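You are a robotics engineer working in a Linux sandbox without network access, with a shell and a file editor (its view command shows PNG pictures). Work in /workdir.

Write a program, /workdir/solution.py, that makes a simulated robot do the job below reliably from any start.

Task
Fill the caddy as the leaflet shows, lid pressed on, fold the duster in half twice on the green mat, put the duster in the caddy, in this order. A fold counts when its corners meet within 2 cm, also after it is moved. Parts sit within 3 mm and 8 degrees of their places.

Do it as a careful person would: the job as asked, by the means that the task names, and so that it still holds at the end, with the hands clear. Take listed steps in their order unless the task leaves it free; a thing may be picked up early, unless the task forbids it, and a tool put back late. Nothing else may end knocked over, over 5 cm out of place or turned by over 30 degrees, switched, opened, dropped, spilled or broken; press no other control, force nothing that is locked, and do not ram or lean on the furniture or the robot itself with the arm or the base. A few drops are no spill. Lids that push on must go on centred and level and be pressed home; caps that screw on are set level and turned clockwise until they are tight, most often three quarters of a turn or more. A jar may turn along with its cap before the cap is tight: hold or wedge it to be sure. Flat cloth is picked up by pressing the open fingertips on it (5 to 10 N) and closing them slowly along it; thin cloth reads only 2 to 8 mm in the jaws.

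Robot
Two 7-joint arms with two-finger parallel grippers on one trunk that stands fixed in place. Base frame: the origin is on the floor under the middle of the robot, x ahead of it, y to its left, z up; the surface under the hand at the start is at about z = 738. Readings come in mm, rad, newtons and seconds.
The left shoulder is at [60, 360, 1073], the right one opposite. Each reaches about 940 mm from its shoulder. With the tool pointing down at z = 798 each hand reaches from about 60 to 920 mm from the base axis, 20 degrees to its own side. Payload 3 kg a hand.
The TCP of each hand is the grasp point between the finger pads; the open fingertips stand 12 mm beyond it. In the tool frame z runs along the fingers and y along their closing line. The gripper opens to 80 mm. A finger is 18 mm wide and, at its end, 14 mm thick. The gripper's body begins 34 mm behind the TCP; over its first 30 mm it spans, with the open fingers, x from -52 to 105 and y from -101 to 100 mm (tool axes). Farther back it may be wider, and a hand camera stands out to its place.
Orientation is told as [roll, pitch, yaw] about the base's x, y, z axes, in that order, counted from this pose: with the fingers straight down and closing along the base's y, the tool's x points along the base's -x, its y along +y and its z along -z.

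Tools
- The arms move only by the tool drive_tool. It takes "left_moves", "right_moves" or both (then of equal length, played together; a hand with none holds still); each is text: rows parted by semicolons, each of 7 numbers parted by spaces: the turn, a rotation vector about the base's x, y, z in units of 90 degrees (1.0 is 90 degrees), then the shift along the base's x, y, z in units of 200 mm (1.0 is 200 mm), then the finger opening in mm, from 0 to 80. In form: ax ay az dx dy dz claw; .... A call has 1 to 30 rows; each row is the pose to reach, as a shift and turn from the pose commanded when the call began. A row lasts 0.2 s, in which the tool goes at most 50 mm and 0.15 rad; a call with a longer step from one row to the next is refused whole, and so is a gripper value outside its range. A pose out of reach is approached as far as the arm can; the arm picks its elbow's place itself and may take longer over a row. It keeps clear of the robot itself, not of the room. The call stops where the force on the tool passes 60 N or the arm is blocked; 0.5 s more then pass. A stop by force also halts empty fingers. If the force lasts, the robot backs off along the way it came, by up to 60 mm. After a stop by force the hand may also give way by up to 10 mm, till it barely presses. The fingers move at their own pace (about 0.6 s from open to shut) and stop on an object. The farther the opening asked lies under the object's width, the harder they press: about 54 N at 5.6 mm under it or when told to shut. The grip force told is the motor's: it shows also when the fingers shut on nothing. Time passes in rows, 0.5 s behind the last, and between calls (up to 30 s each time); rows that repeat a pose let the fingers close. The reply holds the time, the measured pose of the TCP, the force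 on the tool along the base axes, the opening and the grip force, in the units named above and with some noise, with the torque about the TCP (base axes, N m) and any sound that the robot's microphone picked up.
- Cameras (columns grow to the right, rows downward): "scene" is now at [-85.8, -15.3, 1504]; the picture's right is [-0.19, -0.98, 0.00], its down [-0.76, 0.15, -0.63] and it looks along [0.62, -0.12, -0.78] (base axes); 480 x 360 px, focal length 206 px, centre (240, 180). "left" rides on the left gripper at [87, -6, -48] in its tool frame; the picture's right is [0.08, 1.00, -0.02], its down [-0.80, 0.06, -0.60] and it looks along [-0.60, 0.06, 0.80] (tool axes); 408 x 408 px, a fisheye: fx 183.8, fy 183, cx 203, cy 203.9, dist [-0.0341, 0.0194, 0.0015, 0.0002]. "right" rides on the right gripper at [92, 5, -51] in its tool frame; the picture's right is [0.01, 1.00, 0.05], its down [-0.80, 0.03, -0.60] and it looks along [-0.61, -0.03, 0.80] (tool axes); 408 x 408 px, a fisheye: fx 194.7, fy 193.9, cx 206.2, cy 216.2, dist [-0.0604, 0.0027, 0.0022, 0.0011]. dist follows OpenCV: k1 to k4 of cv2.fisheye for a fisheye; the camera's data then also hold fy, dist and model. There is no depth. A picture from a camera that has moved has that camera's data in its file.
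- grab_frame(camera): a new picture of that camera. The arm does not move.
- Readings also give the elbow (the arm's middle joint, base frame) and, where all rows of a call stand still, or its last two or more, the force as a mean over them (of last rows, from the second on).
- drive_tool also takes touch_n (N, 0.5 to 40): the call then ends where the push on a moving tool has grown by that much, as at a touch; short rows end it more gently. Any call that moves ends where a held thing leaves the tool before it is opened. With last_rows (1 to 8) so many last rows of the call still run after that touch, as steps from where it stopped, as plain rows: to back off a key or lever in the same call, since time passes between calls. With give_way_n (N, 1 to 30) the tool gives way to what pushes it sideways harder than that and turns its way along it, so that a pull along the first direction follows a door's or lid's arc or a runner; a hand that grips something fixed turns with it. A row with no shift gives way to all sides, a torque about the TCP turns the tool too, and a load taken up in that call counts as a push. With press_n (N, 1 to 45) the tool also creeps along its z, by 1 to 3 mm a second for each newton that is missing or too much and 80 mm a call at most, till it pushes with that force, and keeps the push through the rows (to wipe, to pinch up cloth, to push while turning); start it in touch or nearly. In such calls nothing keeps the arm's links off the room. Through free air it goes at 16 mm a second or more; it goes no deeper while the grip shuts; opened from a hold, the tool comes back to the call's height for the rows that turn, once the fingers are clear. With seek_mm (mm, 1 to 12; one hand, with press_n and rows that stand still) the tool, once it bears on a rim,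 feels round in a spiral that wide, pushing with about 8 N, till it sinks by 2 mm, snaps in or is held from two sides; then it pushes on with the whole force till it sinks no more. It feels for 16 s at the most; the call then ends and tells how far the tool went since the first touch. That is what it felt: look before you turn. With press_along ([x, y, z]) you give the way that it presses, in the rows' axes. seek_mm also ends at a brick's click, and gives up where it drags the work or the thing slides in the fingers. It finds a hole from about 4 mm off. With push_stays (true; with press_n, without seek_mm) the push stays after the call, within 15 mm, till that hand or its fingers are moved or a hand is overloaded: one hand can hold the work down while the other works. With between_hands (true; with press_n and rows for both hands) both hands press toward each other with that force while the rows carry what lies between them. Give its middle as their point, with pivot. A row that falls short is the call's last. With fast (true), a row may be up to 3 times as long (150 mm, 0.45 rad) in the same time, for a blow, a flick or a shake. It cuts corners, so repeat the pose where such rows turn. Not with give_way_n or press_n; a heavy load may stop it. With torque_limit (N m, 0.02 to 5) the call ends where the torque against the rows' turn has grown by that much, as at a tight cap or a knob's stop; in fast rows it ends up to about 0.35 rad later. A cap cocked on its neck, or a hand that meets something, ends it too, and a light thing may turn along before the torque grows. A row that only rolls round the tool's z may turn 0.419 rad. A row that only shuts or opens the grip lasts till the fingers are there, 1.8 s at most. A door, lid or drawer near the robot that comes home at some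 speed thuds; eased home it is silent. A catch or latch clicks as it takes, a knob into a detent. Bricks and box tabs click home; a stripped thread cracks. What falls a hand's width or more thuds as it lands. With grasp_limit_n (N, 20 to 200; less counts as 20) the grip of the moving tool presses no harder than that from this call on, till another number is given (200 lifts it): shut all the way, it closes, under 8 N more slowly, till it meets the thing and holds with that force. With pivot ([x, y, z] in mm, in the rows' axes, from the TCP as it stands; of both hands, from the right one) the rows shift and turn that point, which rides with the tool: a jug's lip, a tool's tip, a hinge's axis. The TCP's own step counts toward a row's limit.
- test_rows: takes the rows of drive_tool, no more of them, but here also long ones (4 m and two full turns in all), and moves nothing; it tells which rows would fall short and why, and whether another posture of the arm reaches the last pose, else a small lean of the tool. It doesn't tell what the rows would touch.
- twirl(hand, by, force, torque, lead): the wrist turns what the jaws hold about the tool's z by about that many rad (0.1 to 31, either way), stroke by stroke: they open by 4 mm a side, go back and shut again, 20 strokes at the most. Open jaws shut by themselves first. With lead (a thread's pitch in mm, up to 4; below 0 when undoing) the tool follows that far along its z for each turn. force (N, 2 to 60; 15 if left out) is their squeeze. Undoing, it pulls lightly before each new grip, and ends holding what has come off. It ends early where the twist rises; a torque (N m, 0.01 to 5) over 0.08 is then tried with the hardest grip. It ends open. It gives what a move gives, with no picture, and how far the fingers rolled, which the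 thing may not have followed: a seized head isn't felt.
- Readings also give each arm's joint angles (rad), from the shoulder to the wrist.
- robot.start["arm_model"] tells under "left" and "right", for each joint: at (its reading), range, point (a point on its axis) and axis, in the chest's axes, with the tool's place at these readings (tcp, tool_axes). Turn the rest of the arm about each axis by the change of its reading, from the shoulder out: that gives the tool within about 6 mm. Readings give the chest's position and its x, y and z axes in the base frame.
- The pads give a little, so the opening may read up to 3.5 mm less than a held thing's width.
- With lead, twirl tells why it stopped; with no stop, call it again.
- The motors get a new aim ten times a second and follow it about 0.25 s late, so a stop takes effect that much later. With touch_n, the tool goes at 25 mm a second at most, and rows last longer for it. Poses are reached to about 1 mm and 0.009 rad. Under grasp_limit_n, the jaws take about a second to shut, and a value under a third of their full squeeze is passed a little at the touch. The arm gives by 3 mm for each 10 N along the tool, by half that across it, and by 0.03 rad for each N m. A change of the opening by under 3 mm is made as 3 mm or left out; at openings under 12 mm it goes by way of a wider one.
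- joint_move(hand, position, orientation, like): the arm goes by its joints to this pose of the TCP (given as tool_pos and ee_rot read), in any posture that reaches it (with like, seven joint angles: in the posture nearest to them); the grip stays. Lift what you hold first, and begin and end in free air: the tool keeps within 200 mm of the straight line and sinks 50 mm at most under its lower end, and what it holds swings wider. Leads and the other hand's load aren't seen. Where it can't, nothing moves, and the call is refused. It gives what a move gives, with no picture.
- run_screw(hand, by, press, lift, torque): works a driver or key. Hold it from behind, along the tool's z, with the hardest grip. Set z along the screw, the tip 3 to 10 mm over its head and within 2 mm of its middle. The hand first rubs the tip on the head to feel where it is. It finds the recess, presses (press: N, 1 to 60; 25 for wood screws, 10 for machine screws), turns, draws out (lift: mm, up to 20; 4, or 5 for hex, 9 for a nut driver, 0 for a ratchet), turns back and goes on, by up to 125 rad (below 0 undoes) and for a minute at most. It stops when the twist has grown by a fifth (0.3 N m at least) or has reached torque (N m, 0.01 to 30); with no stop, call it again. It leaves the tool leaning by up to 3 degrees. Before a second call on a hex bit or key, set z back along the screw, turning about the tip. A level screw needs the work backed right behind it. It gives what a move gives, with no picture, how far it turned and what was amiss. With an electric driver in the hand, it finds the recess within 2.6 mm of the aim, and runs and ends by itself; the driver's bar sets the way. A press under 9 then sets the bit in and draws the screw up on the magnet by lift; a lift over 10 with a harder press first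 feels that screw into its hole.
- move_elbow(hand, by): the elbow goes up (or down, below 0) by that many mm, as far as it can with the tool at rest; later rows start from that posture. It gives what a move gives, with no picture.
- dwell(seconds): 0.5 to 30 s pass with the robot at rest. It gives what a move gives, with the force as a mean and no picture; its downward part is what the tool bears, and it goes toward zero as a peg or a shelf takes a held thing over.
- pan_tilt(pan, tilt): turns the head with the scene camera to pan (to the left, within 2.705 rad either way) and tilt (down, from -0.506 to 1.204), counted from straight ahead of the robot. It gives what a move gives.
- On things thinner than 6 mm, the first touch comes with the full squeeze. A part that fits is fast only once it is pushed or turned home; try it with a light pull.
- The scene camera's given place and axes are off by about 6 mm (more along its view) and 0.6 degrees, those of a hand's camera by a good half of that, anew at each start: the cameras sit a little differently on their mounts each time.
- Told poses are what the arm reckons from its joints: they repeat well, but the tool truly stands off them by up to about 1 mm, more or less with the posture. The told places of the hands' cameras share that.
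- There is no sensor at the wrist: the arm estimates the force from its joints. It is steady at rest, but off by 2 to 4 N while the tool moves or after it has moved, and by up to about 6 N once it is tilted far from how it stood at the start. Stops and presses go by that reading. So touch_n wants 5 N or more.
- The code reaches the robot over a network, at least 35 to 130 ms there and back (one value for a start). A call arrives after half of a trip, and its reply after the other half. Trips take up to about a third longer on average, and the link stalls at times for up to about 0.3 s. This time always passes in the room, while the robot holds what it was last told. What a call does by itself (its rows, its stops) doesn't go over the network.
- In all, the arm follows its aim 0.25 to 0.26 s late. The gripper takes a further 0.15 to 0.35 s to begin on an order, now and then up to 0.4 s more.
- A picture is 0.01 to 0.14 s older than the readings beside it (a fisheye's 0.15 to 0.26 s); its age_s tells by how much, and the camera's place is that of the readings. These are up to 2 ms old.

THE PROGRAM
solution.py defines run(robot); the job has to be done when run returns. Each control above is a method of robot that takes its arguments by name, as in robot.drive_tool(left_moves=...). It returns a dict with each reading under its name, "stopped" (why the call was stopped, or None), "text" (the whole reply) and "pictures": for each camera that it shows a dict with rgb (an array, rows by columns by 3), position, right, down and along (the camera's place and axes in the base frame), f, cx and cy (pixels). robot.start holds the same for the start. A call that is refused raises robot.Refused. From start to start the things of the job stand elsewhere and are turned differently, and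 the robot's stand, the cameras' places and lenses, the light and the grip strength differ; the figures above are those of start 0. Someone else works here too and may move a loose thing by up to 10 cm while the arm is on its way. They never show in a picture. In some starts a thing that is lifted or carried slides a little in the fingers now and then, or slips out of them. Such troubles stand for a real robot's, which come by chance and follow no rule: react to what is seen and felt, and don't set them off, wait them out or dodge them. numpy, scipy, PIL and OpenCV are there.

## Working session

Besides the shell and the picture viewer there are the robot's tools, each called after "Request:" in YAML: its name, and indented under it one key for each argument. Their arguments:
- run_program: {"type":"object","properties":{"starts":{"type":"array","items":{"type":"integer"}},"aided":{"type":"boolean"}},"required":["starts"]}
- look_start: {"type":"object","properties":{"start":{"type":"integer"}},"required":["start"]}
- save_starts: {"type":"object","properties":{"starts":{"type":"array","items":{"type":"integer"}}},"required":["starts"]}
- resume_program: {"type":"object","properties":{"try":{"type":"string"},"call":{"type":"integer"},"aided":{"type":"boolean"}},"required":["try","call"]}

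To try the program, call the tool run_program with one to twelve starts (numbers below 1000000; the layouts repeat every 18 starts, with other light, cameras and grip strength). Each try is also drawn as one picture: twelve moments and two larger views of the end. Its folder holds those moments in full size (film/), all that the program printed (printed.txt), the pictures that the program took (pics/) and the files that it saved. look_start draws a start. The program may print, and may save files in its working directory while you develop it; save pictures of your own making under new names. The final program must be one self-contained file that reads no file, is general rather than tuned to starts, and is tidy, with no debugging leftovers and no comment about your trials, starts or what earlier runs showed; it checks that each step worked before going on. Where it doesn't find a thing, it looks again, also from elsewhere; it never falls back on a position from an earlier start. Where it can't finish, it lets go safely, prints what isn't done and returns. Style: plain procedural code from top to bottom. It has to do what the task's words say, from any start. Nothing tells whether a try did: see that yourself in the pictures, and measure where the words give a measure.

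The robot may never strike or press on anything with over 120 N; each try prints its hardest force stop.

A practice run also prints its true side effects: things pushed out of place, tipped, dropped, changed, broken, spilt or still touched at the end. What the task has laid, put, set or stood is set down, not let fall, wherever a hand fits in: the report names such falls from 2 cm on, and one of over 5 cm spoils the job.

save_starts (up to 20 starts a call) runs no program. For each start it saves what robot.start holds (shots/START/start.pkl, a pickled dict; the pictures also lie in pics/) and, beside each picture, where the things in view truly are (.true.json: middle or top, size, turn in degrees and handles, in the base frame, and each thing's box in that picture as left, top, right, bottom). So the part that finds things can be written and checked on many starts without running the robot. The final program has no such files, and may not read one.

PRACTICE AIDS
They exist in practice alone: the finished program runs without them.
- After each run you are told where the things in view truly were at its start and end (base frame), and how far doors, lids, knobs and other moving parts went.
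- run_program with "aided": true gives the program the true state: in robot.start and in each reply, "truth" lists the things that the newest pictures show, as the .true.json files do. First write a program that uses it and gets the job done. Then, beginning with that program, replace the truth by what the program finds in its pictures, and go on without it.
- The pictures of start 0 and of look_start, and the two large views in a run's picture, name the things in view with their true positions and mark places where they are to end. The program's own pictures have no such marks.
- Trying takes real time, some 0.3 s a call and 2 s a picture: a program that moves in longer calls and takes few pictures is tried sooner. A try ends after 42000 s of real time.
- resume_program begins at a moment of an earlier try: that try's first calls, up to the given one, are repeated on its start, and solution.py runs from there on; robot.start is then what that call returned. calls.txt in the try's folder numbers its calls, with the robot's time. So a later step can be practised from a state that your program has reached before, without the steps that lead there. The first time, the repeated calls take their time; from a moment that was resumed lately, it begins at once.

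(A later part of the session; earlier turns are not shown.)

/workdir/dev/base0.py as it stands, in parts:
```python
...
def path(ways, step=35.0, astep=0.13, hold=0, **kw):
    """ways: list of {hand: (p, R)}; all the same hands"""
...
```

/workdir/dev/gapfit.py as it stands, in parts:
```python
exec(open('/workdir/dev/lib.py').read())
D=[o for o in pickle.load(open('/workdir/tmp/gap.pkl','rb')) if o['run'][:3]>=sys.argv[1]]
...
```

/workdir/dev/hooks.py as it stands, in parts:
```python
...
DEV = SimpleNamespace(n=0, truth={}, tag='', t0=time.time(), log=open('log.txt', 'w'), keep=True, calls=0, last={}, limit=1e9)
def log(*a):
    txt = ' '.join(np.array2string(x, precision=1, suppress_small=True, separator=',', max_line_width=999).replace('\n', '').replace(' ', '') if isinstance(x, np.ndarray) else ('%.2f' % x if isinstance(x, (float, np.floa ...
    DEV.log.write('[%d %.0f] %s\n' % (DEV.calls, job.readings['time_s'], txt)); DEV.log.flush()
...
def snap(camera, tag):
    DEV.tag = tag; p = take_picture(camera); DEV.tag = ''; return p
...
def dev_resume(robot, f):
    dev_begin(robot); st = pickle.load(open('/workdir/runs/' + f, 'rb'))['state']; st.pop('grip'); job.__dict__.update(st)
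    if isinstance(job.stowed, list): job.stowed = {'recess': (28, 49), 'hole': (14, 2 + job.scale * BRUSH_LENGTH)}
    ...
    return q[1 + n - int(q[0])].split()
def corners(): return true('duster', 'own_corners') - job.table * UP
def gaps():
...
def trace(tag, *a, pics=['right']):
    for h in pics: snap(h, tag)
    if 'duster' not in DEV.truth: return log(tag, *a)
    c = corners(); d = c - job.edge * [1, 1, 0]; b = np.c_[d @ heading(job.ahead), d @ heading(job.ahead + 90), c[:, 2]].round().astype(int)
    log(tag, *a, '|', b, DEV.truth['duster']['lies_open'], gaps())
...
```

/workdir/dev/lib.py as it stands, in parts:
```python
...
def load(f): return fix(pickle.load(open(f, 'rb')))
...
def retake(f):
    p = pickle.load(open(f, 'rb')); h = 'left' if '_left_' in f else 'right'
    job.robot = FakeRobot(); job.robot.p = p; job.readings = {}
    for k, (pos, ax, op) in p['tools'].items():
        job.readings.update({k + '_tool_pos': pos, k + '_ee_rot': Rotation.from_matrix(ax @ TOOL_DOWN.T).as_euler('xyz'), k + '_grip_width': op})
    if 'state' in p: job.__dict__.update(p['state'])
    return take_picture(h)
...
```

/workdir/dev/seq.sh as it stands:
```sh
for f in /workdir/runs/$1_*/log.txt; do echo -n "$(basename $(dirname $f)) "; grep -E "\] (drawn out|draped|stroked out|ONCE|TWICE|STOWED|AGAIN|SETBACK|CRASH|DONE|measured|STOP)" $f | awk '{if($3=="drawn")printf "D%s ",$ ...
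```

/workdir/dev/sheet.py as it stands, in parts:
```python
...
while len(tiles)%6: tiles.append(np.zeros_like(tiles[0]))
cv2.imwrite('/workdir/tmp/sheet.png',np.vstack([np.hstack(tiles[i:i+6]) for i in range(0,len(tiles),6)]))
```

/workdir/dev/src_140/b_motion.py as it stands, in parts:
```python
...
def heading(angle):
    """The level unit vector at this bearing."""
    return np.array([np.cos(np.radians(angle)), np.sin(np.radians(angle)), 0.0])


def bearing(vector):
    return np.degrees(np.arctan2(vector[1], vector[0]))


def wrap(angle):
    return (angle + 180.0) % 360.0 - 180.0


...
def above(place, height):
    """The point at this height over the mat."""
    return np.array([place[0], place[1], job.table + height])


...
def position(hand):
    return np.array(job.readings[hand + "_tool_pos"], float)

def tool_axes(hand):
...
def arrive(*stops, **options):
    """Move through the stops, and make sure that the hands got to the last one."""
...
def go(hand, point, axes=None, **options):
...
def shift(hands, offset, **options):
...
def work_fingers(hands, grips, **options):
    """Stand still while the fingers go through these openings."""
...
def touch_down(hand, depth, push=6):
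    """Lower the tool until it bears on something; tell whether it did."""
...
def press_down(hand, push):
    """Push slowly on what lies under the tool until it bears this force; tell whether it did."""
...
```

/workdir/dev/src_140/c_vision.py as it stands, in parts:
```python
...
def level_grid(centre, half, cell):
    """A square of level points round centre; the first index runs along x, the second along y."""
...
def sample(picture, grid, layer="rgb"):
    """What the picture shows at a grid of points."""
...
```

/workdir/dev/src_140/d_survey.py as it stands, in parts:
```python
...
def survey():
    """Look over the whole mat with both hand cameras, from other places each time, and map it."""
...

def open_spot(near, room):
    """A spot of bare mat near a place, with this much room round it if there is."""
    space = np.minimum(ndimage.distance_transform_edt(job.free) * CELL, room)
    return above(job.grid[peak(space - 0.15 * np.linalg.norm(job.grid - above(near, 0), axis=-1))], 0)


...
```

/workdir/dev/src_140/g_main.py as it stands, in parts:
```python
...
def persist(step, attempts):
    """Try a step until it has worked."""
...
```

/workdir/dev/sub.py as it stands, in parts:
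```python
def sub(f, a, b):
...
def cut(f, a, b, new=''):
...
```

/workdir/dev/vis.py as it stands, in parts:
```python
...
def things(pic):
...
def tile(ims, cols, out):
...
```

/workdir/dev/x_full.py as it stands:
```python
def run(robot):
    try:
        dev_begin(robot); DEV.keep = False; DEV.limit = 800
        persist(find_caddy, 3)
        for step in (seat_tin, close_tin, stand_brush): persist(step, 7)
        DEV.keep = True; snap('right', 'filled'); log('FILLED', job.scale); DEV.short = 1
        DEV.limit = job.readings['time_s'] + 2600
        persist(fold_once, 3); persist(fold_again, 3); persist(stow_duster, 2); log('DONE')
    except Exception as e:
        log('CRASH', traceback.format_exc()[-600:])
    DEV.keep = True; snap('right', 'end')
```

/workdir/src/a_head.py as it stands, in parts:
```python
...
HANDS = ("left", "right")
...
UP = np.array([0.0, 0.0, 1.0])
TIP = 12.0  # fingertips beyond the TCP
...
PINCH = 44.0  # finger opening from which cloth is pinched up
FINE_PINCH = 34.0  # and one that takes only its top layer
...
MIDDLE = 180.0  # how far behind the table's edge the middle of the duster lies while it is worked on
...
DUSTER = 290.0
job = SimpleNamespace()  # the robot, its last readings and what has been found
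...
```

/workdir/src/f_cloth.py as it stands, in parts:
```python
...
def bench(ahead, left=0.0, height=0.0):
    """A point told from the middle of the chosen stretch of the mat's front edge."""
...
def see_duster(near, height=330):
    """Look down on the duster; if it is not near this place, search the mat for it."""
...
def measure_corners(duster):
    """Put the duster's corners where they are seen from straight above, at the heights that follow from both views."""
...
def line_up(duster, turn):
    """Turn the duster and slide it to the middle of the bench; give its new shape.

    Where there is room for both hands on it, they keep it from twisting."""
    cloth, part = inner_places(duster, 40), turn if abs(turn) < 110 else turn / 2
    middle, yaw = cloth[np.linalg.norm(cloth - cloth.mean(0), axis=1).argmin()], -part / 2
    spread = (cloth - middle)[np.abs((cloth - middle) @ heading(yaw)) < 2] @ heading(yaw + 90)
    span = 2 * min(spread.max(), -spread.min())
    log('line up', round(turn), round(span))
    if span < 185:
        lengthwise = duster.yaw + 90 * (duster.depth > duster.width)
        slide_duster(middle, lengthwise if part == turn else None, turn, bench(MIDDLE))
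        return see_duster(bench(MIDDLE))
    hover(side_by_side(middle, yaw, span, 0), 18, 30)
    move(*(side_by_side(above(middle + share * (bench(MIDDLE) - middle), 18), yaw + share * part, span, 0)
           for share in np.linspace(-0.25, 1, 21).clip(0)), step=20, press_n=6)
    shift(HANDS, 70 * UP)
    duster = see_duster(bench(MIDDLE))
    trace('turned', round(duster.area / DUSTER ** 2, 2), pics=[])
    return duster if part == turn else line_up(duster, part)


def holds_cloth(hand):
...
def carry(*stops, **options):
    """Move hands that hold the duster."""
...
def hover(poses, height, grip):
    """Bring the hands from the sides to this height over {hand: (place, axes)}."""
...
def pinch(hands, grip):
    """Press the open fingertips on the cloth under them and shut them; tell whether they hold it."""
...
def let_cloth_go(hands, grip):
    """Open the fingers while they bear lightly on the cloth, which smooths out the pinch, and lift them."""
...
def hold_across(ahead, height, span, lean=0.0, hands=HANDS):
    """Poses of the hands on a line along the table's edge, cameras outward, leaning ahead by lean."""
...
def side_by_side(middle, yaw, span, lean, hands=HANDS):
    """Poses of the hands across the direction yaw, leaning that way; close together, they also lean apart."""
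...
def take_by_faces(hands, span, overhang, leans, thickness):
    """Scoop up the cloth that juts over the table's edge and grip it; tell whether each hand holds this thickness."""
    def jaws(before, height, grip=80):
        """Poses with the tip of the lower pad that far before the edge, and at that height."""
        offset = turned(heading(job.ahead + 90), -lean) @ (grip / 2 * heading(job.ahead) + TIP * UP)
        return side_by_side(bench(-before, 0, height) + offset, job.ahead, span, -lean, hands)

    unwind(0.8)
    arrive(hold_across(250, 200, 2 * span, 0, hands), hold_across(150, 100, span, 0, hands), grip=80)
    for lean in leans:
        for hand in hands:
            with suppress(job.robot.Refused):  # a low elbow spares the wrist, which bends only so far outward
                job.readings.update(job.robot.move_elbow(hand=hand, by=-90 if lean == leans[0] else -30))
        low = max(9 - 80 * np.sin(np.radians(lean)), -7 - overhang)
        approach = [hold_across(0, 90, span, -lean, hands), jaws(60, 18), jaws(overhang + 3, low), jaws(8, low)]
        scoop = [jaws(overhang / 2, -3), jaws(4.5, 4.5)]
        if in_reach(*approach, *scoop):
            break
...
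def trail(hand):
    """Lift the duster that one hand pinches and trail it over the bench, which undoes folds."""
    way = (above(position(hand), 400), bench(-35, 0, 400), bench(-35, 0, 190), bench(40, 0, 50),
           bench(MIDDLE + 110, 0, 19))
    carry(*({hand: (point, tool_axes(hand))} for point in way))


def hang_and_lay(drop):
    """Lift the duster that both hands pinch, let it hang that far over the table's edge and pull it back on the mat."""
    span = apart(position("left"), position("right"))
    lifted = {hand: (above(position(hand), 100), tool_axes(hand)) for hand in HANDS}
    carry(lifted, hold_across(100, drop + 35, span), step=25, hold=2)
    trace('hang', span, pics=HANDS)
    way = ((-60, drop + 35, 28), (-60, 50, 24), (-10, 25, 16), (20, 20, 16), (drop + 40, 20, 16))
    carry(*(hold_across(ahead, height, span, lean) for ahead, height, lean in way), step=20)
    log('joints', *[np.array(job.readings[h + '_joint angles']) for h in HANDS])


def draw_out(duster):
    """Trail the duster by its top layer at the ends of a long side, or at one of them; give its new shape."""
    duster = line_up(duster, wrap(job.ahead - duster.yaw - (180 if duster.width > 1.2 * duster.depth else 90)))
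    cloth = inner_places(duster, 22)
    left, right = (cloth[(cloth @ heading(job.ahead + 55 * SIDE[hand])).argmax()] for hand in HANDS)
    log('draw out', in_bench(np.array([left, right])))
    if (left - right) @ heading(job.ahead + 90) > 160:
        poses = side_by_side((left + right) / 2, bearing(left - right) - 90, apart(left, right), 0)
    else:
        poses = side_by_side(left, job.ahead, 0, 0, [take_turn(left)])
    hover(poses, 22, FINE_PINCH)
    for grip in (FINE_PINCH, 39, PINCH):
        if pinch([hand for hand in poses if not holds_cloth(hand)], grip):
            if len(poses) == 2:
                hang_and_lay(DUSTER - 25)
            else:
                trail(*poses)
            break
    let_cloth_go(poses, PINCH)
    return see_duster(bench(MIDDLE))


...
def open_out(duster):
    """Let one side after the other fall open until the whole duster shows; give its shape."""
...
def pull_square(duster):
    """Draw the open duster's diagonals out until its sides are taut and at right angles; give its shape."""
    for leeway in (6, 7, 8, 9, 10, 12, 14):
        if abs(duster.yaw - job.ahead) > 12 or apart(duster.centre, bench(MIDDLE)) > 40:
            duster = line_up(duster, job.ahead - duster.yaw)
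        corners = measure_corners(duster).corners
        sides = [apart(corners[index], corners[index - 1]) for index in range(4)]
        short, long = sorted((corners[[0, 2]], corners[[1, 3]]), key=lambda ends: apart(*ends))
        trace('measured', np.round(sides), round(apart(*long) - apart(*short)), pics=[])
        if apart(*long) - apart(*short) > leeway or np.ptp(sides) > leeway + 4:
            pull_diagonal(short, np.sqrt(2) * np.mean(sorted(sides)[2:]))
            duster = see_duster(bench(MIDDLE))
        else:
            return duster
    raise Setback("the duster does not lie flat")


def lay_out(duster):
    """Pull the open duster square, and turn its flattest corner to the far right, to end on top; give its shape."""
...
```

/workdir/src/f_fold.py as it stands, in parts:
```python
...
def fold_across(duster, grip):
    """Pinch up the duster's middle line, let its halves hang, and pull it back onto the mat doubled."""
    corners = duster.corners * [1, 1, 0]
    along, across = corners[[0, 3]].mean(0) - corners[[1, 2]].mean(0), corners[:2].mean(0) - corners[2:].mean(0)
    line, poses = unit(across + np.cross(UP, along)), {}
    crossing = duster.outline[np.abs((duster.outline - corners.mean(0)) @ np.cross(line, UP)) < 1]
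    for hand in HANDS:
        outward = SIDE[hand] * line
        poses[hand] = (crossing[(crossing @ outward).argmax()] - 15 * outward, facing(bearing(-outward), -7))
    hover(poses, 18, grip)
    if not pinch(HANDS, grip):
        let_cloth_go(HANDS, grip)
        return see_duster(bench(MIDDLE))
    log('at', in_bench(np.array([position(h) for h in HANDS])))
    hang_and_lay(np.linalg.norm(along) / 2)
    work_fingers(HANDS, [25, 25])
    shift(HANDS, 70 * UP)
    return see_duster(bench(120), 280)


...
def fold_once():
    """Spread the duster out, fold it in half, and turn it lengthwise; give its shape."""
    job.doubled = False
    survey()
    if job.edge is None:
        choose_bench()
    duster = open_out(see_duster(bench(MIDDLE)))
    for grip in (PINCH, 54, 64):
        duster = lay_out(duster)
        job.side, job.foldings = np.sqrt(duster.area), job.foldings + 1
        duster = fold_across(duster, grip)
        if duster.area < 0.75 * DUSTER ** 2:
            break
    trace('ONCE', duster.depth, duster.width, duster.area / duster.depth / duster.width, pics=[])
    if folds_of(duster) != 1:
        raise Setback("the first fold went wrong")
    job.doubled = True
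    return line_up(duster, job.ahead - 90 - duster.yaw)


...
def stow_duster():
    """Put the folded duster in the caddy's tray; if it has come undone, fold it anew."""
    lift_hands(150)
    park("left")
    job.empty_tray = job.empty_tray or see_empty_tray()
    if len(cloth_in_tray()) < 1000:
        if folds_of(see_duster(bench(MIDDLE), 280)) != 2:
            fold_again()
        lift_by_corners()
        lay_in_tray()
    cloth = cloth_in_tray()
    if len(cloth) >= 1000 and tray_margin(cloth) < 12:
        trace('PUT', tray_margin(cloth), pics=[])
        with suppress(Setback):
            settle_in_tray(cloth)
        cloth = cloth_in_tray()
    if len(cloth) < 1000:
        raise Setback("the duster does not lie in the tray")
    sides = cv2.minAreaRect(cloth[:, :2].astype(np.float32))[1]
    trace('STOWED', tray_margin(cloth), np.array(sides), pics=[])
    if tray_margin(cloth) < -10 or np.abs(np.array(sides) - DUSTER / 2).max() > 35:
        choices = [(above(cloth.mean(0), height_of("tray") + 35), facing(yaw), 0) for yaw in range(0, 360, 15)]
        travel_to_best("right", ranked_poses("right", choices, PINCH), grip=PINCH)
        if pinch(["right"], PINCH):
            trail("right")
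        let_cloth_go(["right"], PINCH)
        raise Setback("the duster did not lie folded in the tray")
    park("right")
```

```bash
cd /workdir && grep -B4 "SETBACK fold_again" runs/146_start3024/log.txt | cut -c1-230; grep -E "scooped|far end|laid" runs/146_start3024/log.txt | cut -c1-220; echo; grep -B4 -A1 "STOP work_fingers<let_cloth" runs/146_start3028/log.txt | cut -c1-230; echo; grep -E "measured|heights" runs/146_start3027/log.txt | tail -14 | cut -c1-170;  grep -E "measured|heights" runs/146_start3024/log.txt | tail -11 | cut -c1-170
```

```text
[533 890] SHORT in_reach<take_by_faces<fold_over left hand would fall short: row 6, 7, 8, 9, 10, 11, 12 (row 6: joint 6 at its end (1 is at the shoulder); short by 15.0 mm and 0.0 rad; another postur
[536 892] SHORT in_reach<take_by_faces<fold_over left hand would fall short: row 7, 8, 9, 10, 11 (row 7: joint 6 at its end (1 is at the shoulder); short by 9.0 mm and 0.0 rad; another posture of the
[537 892] FELL arrive<take_by_faces<fold_over [1.4,0.5,-0.5,2.9,-0.,-0.6,-0.7] [-0.6,1.1,1.2,2.6,-2.2,1.1,0.7]  row 15 (row 15: joint 6 at its end (1 is at the shoulder); short by 9.0 mm and 0.0 rad) right_tool_pos: [325.5, -28.2,
[538 898] FELL arrive<take_by_faces<fold_over [1.3,0.5,-0.4,2.9,0.,-0.6,-0.7] [-0.6,1.1,1.2,2.6,-2.2,1.1,0.7] n: row 1 (row 1: joint 6 at its end (1 is at the shoulder); short by 6.0 mm and 0.0 rad) right_tool_pos: [335.4, -28.3, 
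[538 899] SETBACK fold_again a hand did not get to its place
--
[593 997] SHORT in_reach<take_by_faces<fold_over left hand would fall short: row 6, 7, 8, 9, 10, 11, 12 (row 6: joint 6 at its end (1 is at the shoulder); short by 16.0 mm and 0.0 rad; another postur
[596 999] SHORT in_reach<take_by_faces<fold_over left hand would fall short: row 7, 8, 9, 10, 11 (row 7: joint 6 at its end (1 is at the shoulder); short by 8.0 mm and 0.0 rad; another posture of the
[597 999] FELL arrive<take_by_faces<fold_over [1.4,0.5,-0.5,2.9,-0.,-0.6,-0.6] [-0.6,1.1,1.2,2.6,-2.2,1.1,0.7]  row 15 (row 15: joint 6 at its end (1 is at the shoulder); short by 9.0 mm and 0.0 rad) right_tool_pos: [324.8, -28.3,
[598 1005] FELL arrive<take_by_faces<fold_over [1.3,0.5,-0.4,2.9,0.,-0.6,-0.7] [-0.6,1.1,1.2,2.6,-2.2,1.1,0.7] n: row 1 (row 1: joint 6 at its end (1 is at the shoulder); short by 6.0 mm and 0.0 rad) right_tool_pos: [334.8, -29.4,
[598 1006] SETBACK fold_again a hand did not get to its place
[654 1117] scooped 35 2.70 2.70 [-0.4,0.7,1.,2.7,-2.5,0.8,1.1] [-0.3,0.8,1.,2.6,-2.3,1.,1.] | [[-13,72,21],[-14,70,24],[265,71,0],[263,65,0]] 0.48 [4,5,280,278,279,279]
[657 1122] far end [[265,69,3],[270,-71,3]] 141.40 268.64 [-0.3,5.9,-0.] | [[188,72,95],[189,70,96],[265,71,0],[263,65,0]] 0.27 [2,5,122,121,122,121]
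[660 1125] laid | [[245,72,35],[246,71,36],[274,71,0],[271,65,0]] 0.25 [2,7,46,44,45,44]

[1010 1992] draw out [[227,134,3],[239,-124,3]]
[1015 2002] pinched 34.00 7.80 3.20 | [[246,150,1],[246,146,2],[241,-139,3],[257,-125,1]] 0.47 [4,22,285,275,289,271]
[1019 2007] hang 256.62 | [[164,-10,77],[106,127,270],[100,-144,289],[114,-134,279]] 0.24 [244,20,272,242,259,261]
[1021 2017] joints [0.1,0.9,0.4,1.6,-0.3,1.,-1.2] [1.2,0.9,-0.9,1.9,1.,1.1,-1.6]
[1022 2017] STOP work_fingers<let_cloth_go<draw_out stopped in row 4 (right hand): the force on the tool passed its limit at 73 N (the readings are from after the
[1027 2028] drawn out 0.60 | [[91,-9,1],[293,125,1],[313,-146,5],[308,-136,1]] 0.56 [242,12,272,252,262,261]

[822 1674] measured [275.,288.,283.,258.] 7 | [[330,134,7],[38,151,7],[28,-135,11],[305,-143,14]] 0.96 [292,277,286,278,404,397]
[842 1700] measured [285.,285.,286.,261.] 12 | [[322,141,7],[33,154,7],[33,-135,12],[313,-146,14]] 0.98 [289,279,289,287,399,410]
[862 1733] measured [291.,290.,287.,260.] 11 | [[329,149,6],[37,152,7],[30,-138,10],[309,-143,14]] 0.97 [292,279,290,292,414,401]
[882 1759] measured [286.,282.,285.,256.] 18 | [[320,140,7],[34,149,7],[41,-136,11],[316,-147,14]] 0.95 [286,275,286,287,393,409]
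[902 1791] measured [290.,288.,287.,260.] 9 | [[329,149,6],[37,148,7],[36,-142,10],[315,-143,14]] 0.97 [292,279,289,292,412,403]
[922 1817] measured [287.,283.,285.,258.] 16 | [[322,142,7],[35,146,7],[45,-141,11],[322,-147,14]] 0.96 [287,277,287,289,396,411]
[942 1850] measured [291.,288.,286.,260.] 12 | [[330,150,6],[38,144,7],[41,-145,10],[320,-141,14]] 0.98 [292,279,289,292,413,401]
[1011 1980] measured [280.,264.,286.,285.] 3 | [[21,-149,6],[309,-160,8],[320,125,10],[40,138,14]] 0.98 [289,281,285,288,406,402]
[1031 2006] measured [286.,260.,290.,289.] 10 | [[23,-149,6],[316,-163,8],[316,127,10],[37,141,14]] 0.98 [293,279,290,290,403,412]
[1051 2040] measured [288.,265.,287.,286.] 13 | [[23,-147,5],[313,-157,8],[326,134,9],[44,139,14]] 0.97 [290,282,291,287,413,400]
[1071 2066] measured [284.,260.,287.,289.] 11 | [[29,-147,5],[321,-166,7],[324,123,10],[46,139,14]] 0.96 [293,279,289,287,400,411]
[1095 2111] measured [287.,263.,291.,288.] 11 | [[24,-151,5],[315,-164,7],[330,126,9],[49,138,14]] 0.98 [292,282,291,291,414,403]
[1115 2137] measured [284.,261.,286.,288.] 12 | [[33,-150,5],[323,-172,7],[330,115,10],[52,135,14]] 0.96 [291,279,287,286,398,410]
[1135 2171] measured [289.,262.,293.,290.] 7 | [[27,-157,4],[320,-173,7],[336,117,9],[55,135,14]] 0.98 [294,282,291,293,413,407]
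[875 1570] measured [289.,272.,285.,272.] 3 | [[308,153,3],[31,137,9],[44,-150,12],[323,-140,1]] 0.97 [278,280,287,293,402,403]
[895 1603] measured [292.,276.,289.,277.] 9 | [[312,155,3],[30,137,9],[37,-154,13],[322,-139,1]] 0.98 [283,286,291,294,414,402]
[915 1636] measured [291.,279.,290.,281.] 2 | [[317,148,3],[33,135,8],[44,-157,13],[331,-146,1]] 0.98 [285,287,292,294,410,410]
[935 1669] measured [290.,279.,291.,281.] 9 | [[317,147,2],[33,132,8],[37,-161,13],[326,-146,1]] 0.97 [285,289,293,293,417,404]
[955 1700] measured [293.,282.,291.,282.] 4 | [[323,144,2],[35,129,8],[42,-163,13],[332,-151,1]] 0.99 [288,290,292,296,416,409]
[955 1700] heights [6.1,12.9,15.2,11.9]
[975 1734] measured [282.,292.,275.,292.] 5 | [[329,-128,2],[300,159,9],[8,133,13],[35,-149,1]] 0.99 [288,284,293,295,414,407]
[995 1767] measured [280.,291.,277.,288.] 9 | [[327,-120,3],[305,165,8],[15,136,13],[38,-148,1]] 0.97 [285,285,291,291,404,411]
[1015 1799] measured [282.,289.,277.,291.] 7 | [[335,-124,2],[304,162,9],[15,137,13],[41,-147,1]] 0.98 [288,286,290,294,414,405]
[1035 1832] measured [281.,290.,277.,289.] 9 | [[332,-119,3],[309,165,8],[18,136,13],[42,-149,1]] 0.98 [285,285,292,292,405,412]
[1055 1864] measured [283.,290.,278.,292.] 6 | [[341,-125,2],[308,162,9],[18,136,13],[47,-149,1]] 0.98 [289,287,291,295,415,406]
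```

```bash
cd /workdir && cat > tmp/r.py <<'E'
exec(open('/workdir/dev/lib.py').read())
tiles=[]
for run,calls in (('146_start3027',(845,863)),('146_start3027',(1098,1116)),('146_start3024',(938,956))):
    for f in sorted(glob.glob(f'/workdir/runs/{run}/snap*measure_corners.pkl')):
        raw=pickle.load(open(f,'rb'))
        if not calls[0]<raw['call']<calls[1]: continue
        p=retake(f); e=p['place']
        g=level_grid(above(e,4),110,0.7)[::-1,::-1]
        im=sample(p,g)[...,::-1]
        m=np.percentile(im[...,2],90)
        im=np.clip((im/m)**1.6*200,0,255).astype(np.uint8).copy()
        for c in vis.things(raw)['duster']['own_corners']:
            c=np.array(c); q=e+(c-e)*(e[2]-job.table-4)/(e[2]-c[2])
            cv2.circle(im,(int((g[0,0,1]-q[1])/0.7),int((g[0,0,0]-q[0])/0.7)),4,(255,0,0))
        cv2.putText(im,str(raw['call']),(2,14),0,0.5,(255,255,255)); tiles.append(im)
vis.tile(tiles,4,'/workdir/tmp/sheet.png')
E
python tmp/r.py; python - <<'E'
import glob,re
for f in sorted(glob.glob('/workdir/runs/1[34][0236]_*/log.txt'),key=lambda f:int(f.split('start')[1].split('/')[0])%18):
    for l in open(f):
        if '] scooped' in l and len(l.split('|')[0].split())==8:
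            w=l.split('|')[0].split(); s=int(f.split('start')[1].split('/')[0]); print(s%18, f.split('/')[-2][:3], *w[3:])
E
```

```text
0 136 29 63.90 2.70 [-0.7,0.9,1.1,2.6,-2.4,0.8,0.7] [2.4,1.1,-1.,2.5,2.3,0.4,-2.1]
0 136 35 2.70 2.70 [-0.4,0.8,1.,2.7,-2.5,0.9,1.] [-0.3,0.8,1.,2.6,-2.3,1.,1.]
0 140 35 2.70 2.70 [-0.4,0.7,1.,2.7,-2.5,0.9,1.] [-0.2,0.8,1.,2.6,-2.3,0.9,1.1]
0 142 35 2.70 2.70 [-0.4,0.8,1.,2.7,-2.5,0.9,1.] [-0.2,0.8,1.,2.6,-2.3,0.9,1.1]
0 146 35 2.70 2.70 [-0.4,0.7,1.,2.7,-2.5,0.8,1.1] [-0.3,0.8,1.,2.6,-2.3,1.,1.]
1 146 35 2.90 2.70 [-0.,0.7,0.9,2.6,-2.2,1.,1.2] [-0.5,0.8,1.,2.7,-2.6,0.8,0.9]
1 136 35 3.20 2.70 [-0.1,0.7,0.9,2.6,-2.2,1.,1.2] [-0.6,0.8,1.,2.7,-2.6,0.8,0.9]
1 142 35 2.90 2.80 [-0.1,0.7,0.9,2.6,-2.2,1.,1.2] [-0.5,0.8,1.,2.7,-2.6,0.9,0.9]
2 136 35 2.80 2.40 [-0.2,0.7,1.,2.6,-2.2,1.,1.2] [-0.4,0.8,0.9,2.5,-2.6,0.7,0.8]
3 136 35 3.00 3.00 [-1.,1.,1.,2.5,-2.7,0.5,0.4] [0.1,0.8,0.8,2.1,-2.,0.8,1.]
3 146 35 2.80 2.80 [-1.,1.,1.,2.5,-2.7,0.5,0.4] [0.1,0.8,0.8,2.1,-2.,0.9,1.]
4 146 35 2.80 2.60 [-0.6,0.8,1.,2.8,-2.7,0.9,0.8] [2.1,0.8,-0.6,2.7,0.7,-0.3,-0.4]
4 136 35 2.80 2.60 [-0.6,0.8,1.,2.8,-2.7,0.9,0.8] [2.1,0.8,-0.6,2.7,0.7,-0.3,-0.4]
4 142 35 2.80 2.60 [-0.6,0.8,1.,2.8,-2.7,0.8,0.9] [0.1,0.7,0.9,2.6,-2.,1.,1.3]
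5 136 35 2.80 2.80 [-0.1,0.8,1.,2.6,-1.9,1.2,1.4] [-0.7,1.1,1.,2.5,-2.6,0.6,0.2]
6 133 35 2.80 2.80 [-0.7,0.9,1.,2.5,-2.6,0.7,0.7] [-0.2,0.9,1.,2.3,-2.2,0.9,0.9]
7 133 29 2.50 2.50 [-0.4,0.6,1.,2.9,-2.5,0.8,1.2] [-0.2,0.9,1.1,2.6,-2.2,1.,1.]
7 136 29 2.50 2.50 [2.8,1.2,-0.9,2.8,2.5,0.6,-2.] [-0.,0.8,1.,2.5,-2.2,0.9,1.1]
8 133 35 1.80 1.80 [-0.5,0.7,1.,2.8,-2.5,1.,1.2] [-0.1,0.8,1.,2.6,-2.3,1.,1.]
8 133 35 1.80 1.80 [-0.4,0.7,1.,2.8,-2.5,1.,1.2] [-0.,0.8,0.9,2.5,-2.3,0.9,1.1]
9 133 24 2.80 2.50 [2.3,1.4,-1.1,2.6,2.3,1.,-2.1] [-0.5,1.4,1.2,2.3,-2.1,1.,0.3]
10 136 35 2.60 2.60 [-0.5,0.7,1.1,2.8,-2.4,0.9,1.1] [-0.2,0.7,1.,2.6,-2.3,0.9,1.1]
11 133 33 1.90 2.20 [-1.2,1.,1.,2.9,-2.8,0.8,0.5] [0.1,0.9,1.,2.4,-2.,1.1,1.1]
11 133 33 1.90 2.60 [-1.1,0.9,1.,2.9,-2.8,0.8,0.6] [0.1,0.9,1.,2.4,-2.,1.1,1.1]
11 136 35 2.90 2.60 [-1.,0.9,1.,2.8,-2.8,0.8,0.6] [2.1,0.9,-0.7,2.4,1.1,-0.1,-0.9]
12 133 35 2.80 2.50 [-0.4,0.7,1.,2.7,-2.4,0.9,1.1] [-0.3,0.8,1.,2.6,-2.4,0.9,1.]
14 133 35 2.60 2.50 [-0.9,0.8,1.,2.8,-2.7,0.7,0.7] [0.,0.8,0.9,2.4,-2.1,1.,1.1]
15 133 35 2.60 2.60 [-0.1,0.8,1.,2.5,-1.9,1.1,1.4] [-0.7,1.1,1.,2.5,-2.7,0.5,0.3]
16 133 35 2.60 2.60 [-0.6,0.7,0.9,2.7,-2.7,0.7,1.] [-0.,0.8,0.9,2.4,-2.1,0.9,1.1]
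17 136 35 2.60 2.60 [-0.4,0.7,1.,2.6,-2.4,0.8,1.] [-0.3,0.8,1.,2.5,-2.4,0.8,0.9]
17 133 35 2.60 2.60 [-0.4,0.7,1.,2.6,-2.4,0.8,1.] [-0.4,0.9,1.,2.5,-2.4,0.9,0.8]
```

View /workdir/tmp/sheet.png

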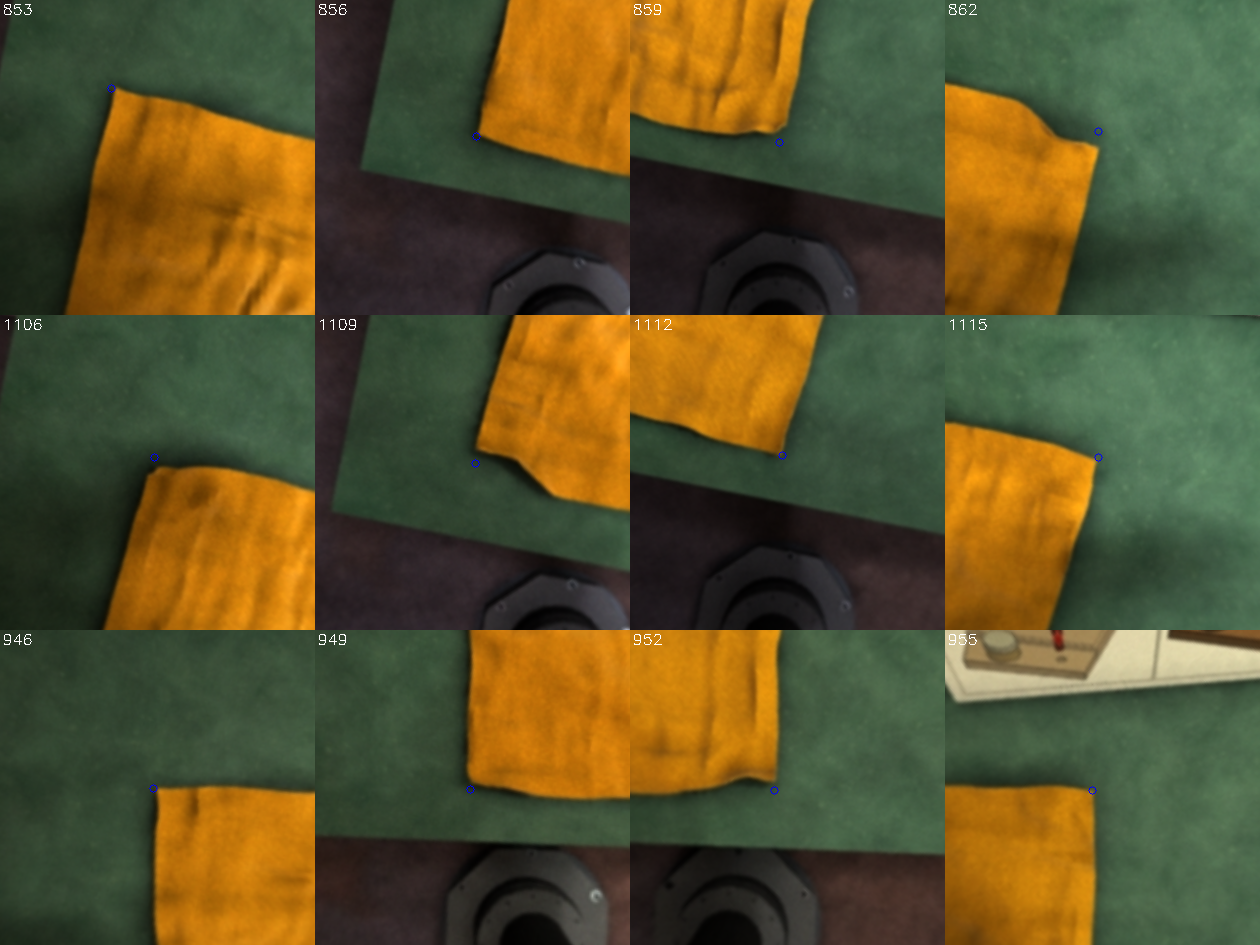

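```bash
cd /workdir && ls dev/x_probe*; cat $(ls -t dev/x_probe* | head -1); cat > tmp/e.py <<'E'
import sys; sys.path.insert(0,'/workdir/dev')
from sub import sub, cut
sub('src/d_survey.py', '''def open_spot(near, room):''', '''def turn_elbow_out(hand):
    """Swing the elbow a little away from the other arm, so that it goes that way when it is lowered."""
    like = np.array(job.readings[hand + "_joint angles"], float)
    if like[2] < 0.3:
        like += (0.5 - like[2]) * np.array([-1, 0, 1, 0, -0.5, 0, 0])
        with suppress(job.robot.Refused):
            job.readings.update(job.robot.joint_move(hand=hand, position=position(hand).tolist(), like=like.tolist(),
                                                     orientation=list(job.readings[hand + "_ee_rot"])))
        log('elbow', hand, like, np.array(job.readings[hand + "_joint angles"]))


def open_spot(near, room):''')
sub('src/f_cloth.py', '''    arrive(hold_across(250, 200, 2 * span, 0, hands), hold_across(150, 100, span, 0, hands), grip=80)
''', '''    arrive(hold_across(250, 200, 2 * span, 0, hands), grip=80)
    for hand in hands:
        turn_elbow_out(hand)
    arrive(hold_across(150, 100, span, 0, hands))
''')
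sub('src/f_cloth.py', '''    log('joints', *[np.array(job.readings[h + '_joint angles']) for h in HANDS])
''', '''    work_fingers(HANDS, [25, 25])
    shift(HANDS, 70 * UP)
''')
sub('src/f_fold.py', '''    work_fingers(HANDS, [25, 25])
    shift(HANDS, 70 * UP)
''', '')
sub('src/f_cloth.py', '''    carry(*({hand: (point, tool_axes(hand))} for point in way))
''', '''    carry(*({hand: (point, tool_axes(hand))} for point in way))
    let_cloth_go([hand], PINCH)
''')
sub('src/f_fold.py', '''        let_cloth_go(["right"], PINCH)
''', '')
cut('src/f_cloth.py', '''    for grip in (FINE_PINCH, 39, PINCH):''', '''    return see_duster(bench(MIDDLE))''', '''    if not any(pinch([hand for hand in poses if not holds_cloth(hand)], grip) for grip in (FINE_PINCH, 39, PINCH)):
        let_cloth_go(poses, PINCH)
    elif len(poses) == 2:
        hang_and_lay(DUSTER - 25)
    else:
        trail(*poses)
''')
E
grep -q turn_elbow_out src/d_survey.py || python tmp/e.py; cat > dev/x_iron.py <<'E'
import glob
def run(robot):
    s = os.getcwd().split('start')[-1]
    try:
        dev_resume(robot, sorted(glob.glob(f'/workdir/runs/*_start{s}/snap*filled.pkl'))[-1][14:]); DEV.limit = job.readings['time_s'] + 2500; DEV.short = 1
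        persist(fold_once, 2); persist(fold_again, 2); survey()
        d = open_out(see_duster(bench(MIDDLE)))
        for k in range(4):
            c = corners(); i = c[:, 2].argmax(); trace('IRON0', i, pics=[])
            d = line_up(d, wrap(job.ahead - 90 - bearing(c[i] - c.mean(0))))
            c = corners(); way = heading(bearing(c[i] - c.mean(0))); p = above(c[i], 0)
            hover(side_by_side(p - 160 * way, bearing(way) + 90, 200, 0), TIP + 5, 10)
            touch_down('left', 10, 10); shift(['right'], 25 * way, step=10)
            for j in range(3):
                touch_down('right', 10); press_down('right', 10 + 10 * (k % 2)); job.readings.update(job.robot.dwell(seconds=2 + 10 * (k // 2))); go('right', above(position('right'), TIP + 5)); shift(['right'], 15 * way)
            shift(HANDS, 70 * UP); d = see_duster(bench(MIDDLE)); trace('IRON1', i, pics=[])
    except Exception as e:
        log('CRASH', traceback.format_exc()[-400:])
    DEV.keep = True; snap('right', 'end')
E
dev/build.sh dev/x_iron.py
```

```text
dev/x_probe.py
dev/x_probe2.py
dev/x_probe3.py
dev/x_probe4.py
def run(robot):
    dev_begin(robot)
    print(position('right'), np.degrees(job.readings['right_ee_rot']).round(), job.readings['right_joint angles'], job.readings['right_elbow'], robot.start['stopped'])
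```

```bash
cd /workdir && grep -c "turn_elbow_out" solution.py; grep -c IRON0 solution.py
```

```text
2
1
```

Request:
resume_program:
  try: "136_start3024"
  call: 227
  aided: true

```text
start 3024: the program ran to its end; ended at 1294 s after 464 calls; force stops 0; side effects: none; picture: runs/147_start3024/film.png
truly, at the start (base frame, mm): wax tin middle [774.0, 75.0, 757.0], turned 113.0 degrees; wax brush middle [653.0, 184.0, 747.0], turned 169.0 degrees; tin lid middle [744.0, 258.0, 743.0], turned 63.0 degrees; duster middle [500.0, 203.0, 754.0], its own corners [[593.0, 241.0, 739.0], [589.0, 159.0, 752.0], [394.0, 193.0, 738.0], [473.0, 301.0, 738.0]], 27% lying open; green mat top [699.0, -129.0, 738.0], turned -92.0 degrees; caddy top [583.0, -429.0, 743.0], turned -85.0 degrees; waxing caddy leaflet middle [848.0, -241.0, 865.0], turned -85.0 degrees; caddy middle [548.0, -432.0, 752.0], turned -85.0 degrees
truly, at the end (base frame, mm): wax tin middle [439.0, -397.0, 769.0], turned 115.0 degrees; wax brush middle [447.0, -495.0, 800.0], turned 14.0 degrees; tin lid middle [439.0, -397.0, 787.0], turned 65.0 degrees; duster middle [536.0, 16.0, 740.0], its own corners [[338.0, 41.0, 734.0], [542.0, 217.0, 740.0], [742.0, 3.0, 738.0], [521.0, -185.0, 742.0]], 96% lying open; green mat top [699.0, -129.0, 738.0], turned -92.0 degrees; caddy top [582.0, -429.0, 743.0], turned -85.0 degrees; waxing caddy leaflet middle [848.0, -241.0, 865.0], turned -85.0 degrees
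```

```bash
cd /workdir && bash dev/seq.sh 147; grep -hE "IRON|elbow|scooped|Error|FELL" runs/147_*/log.txt | cut -c1-170
```

```text
147_start3024 0.80 1.06 mm ONCE[2,9,289,293,289,293]  TWICE[5,10,4,14,5,11] D0.42 0.72 0.73 0.83 0.80 0.98 
[153 619] elbow left [-0.1,0.3,0.5,2.,-0.2,0.8,-1.1] [-0.,0.3,0.5,2.,-0.2,0.8,-1.1]
[164 642] scooped 35 2.70 2.70 [-0.4,0.7,1.,2.7,-2.5,0.9,1.] [-0.2,0.8,1.,2.6,-2.3,0.9,1.1] | [[-11,74,21],[-12,73,24],[261,71,1],[264,63,1]] 0.47 [3,9,274,277,273,278]
[323 972] IRON0 3 | [[268,188,0],[343,-23,2],[85,-166,0],[-14,111,6]] 0.90 [224,294,296,292,398,382]
[363 1048] IRON1 3 | [[-16,38,-2],[212,202,2],[384,-22,0],[155,-198,5]] 0.96 [280,289,282,291,405,403]
[363 1048] IRON0 3 | [[-16,38,-2],[212,202,2],[384,-22,0],[155,-198,5]] 0.96 [280,289,282,291,405,403]
[399 1116] IRON1 3 | [[-18,17,-4],[182,202,2],[387,-6,0],[176,-201,4]] 0.96 [273,287,292,292,405,403]
[399 1116] IRON0 3 | [[-18,17,-4],[182,202,2],[387,-6,0],[176,-201,4]] 0.96 [273,287,292,292,405,403]
[431 1204] IRON1 3 | [[-18,17,-4],[179,202,2],[388,-3,0],[178,-200,4]] 0.96 [270,288,292,293,406,402]
[431 1204] IRON0 3 | [[-18,17,-4],[179,202,2],[388,-3,0],[178,-200,4]] 0.96 [270,288,292,293,406,402]
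[463 1294] IRON1 3 | [[-18,17,-4],[178,202,2],[388,-3,0],[175,-201,4]] 0.96 [269,290,293,291,406,403]
```

```bash
cd /workdir && cat > tmp/e.py <<'E'
import sys; sys.path.insert(0,'/workdir/dev')
from sub import sub, cut
sub('src/f_cloth.py', '''    for leeway in (6, 7, 8, 9, 10, 12, 14):''', '''    for leeway in np.array([6, 7, 8, 9, 10, 12, 14]) * max(1, job.foldings / 2):''')
sub('src/f_fold.py', '''        duster = lay_out(duster)
        job.side, job.foldings = np.sqrt(duster.area), job.foldings + 1
''', '''        job.foldings += 1
        duster = lay_out(duster)
        job.side = np.sqrt(duster.area)
''')
sub('dev/x_full.py', 'persist(fold_once, 3); persist(fold_again, 3)', 'persist(fold_once, 5); persist(fold_again, 5)')
E
grep -q "job.foldings += 1" src/f_fold.py || python tmp/e.py; dev/build.sh dev/x_full.py; grep -c "job.foldings += 1" solution.py
```

```text
1
```

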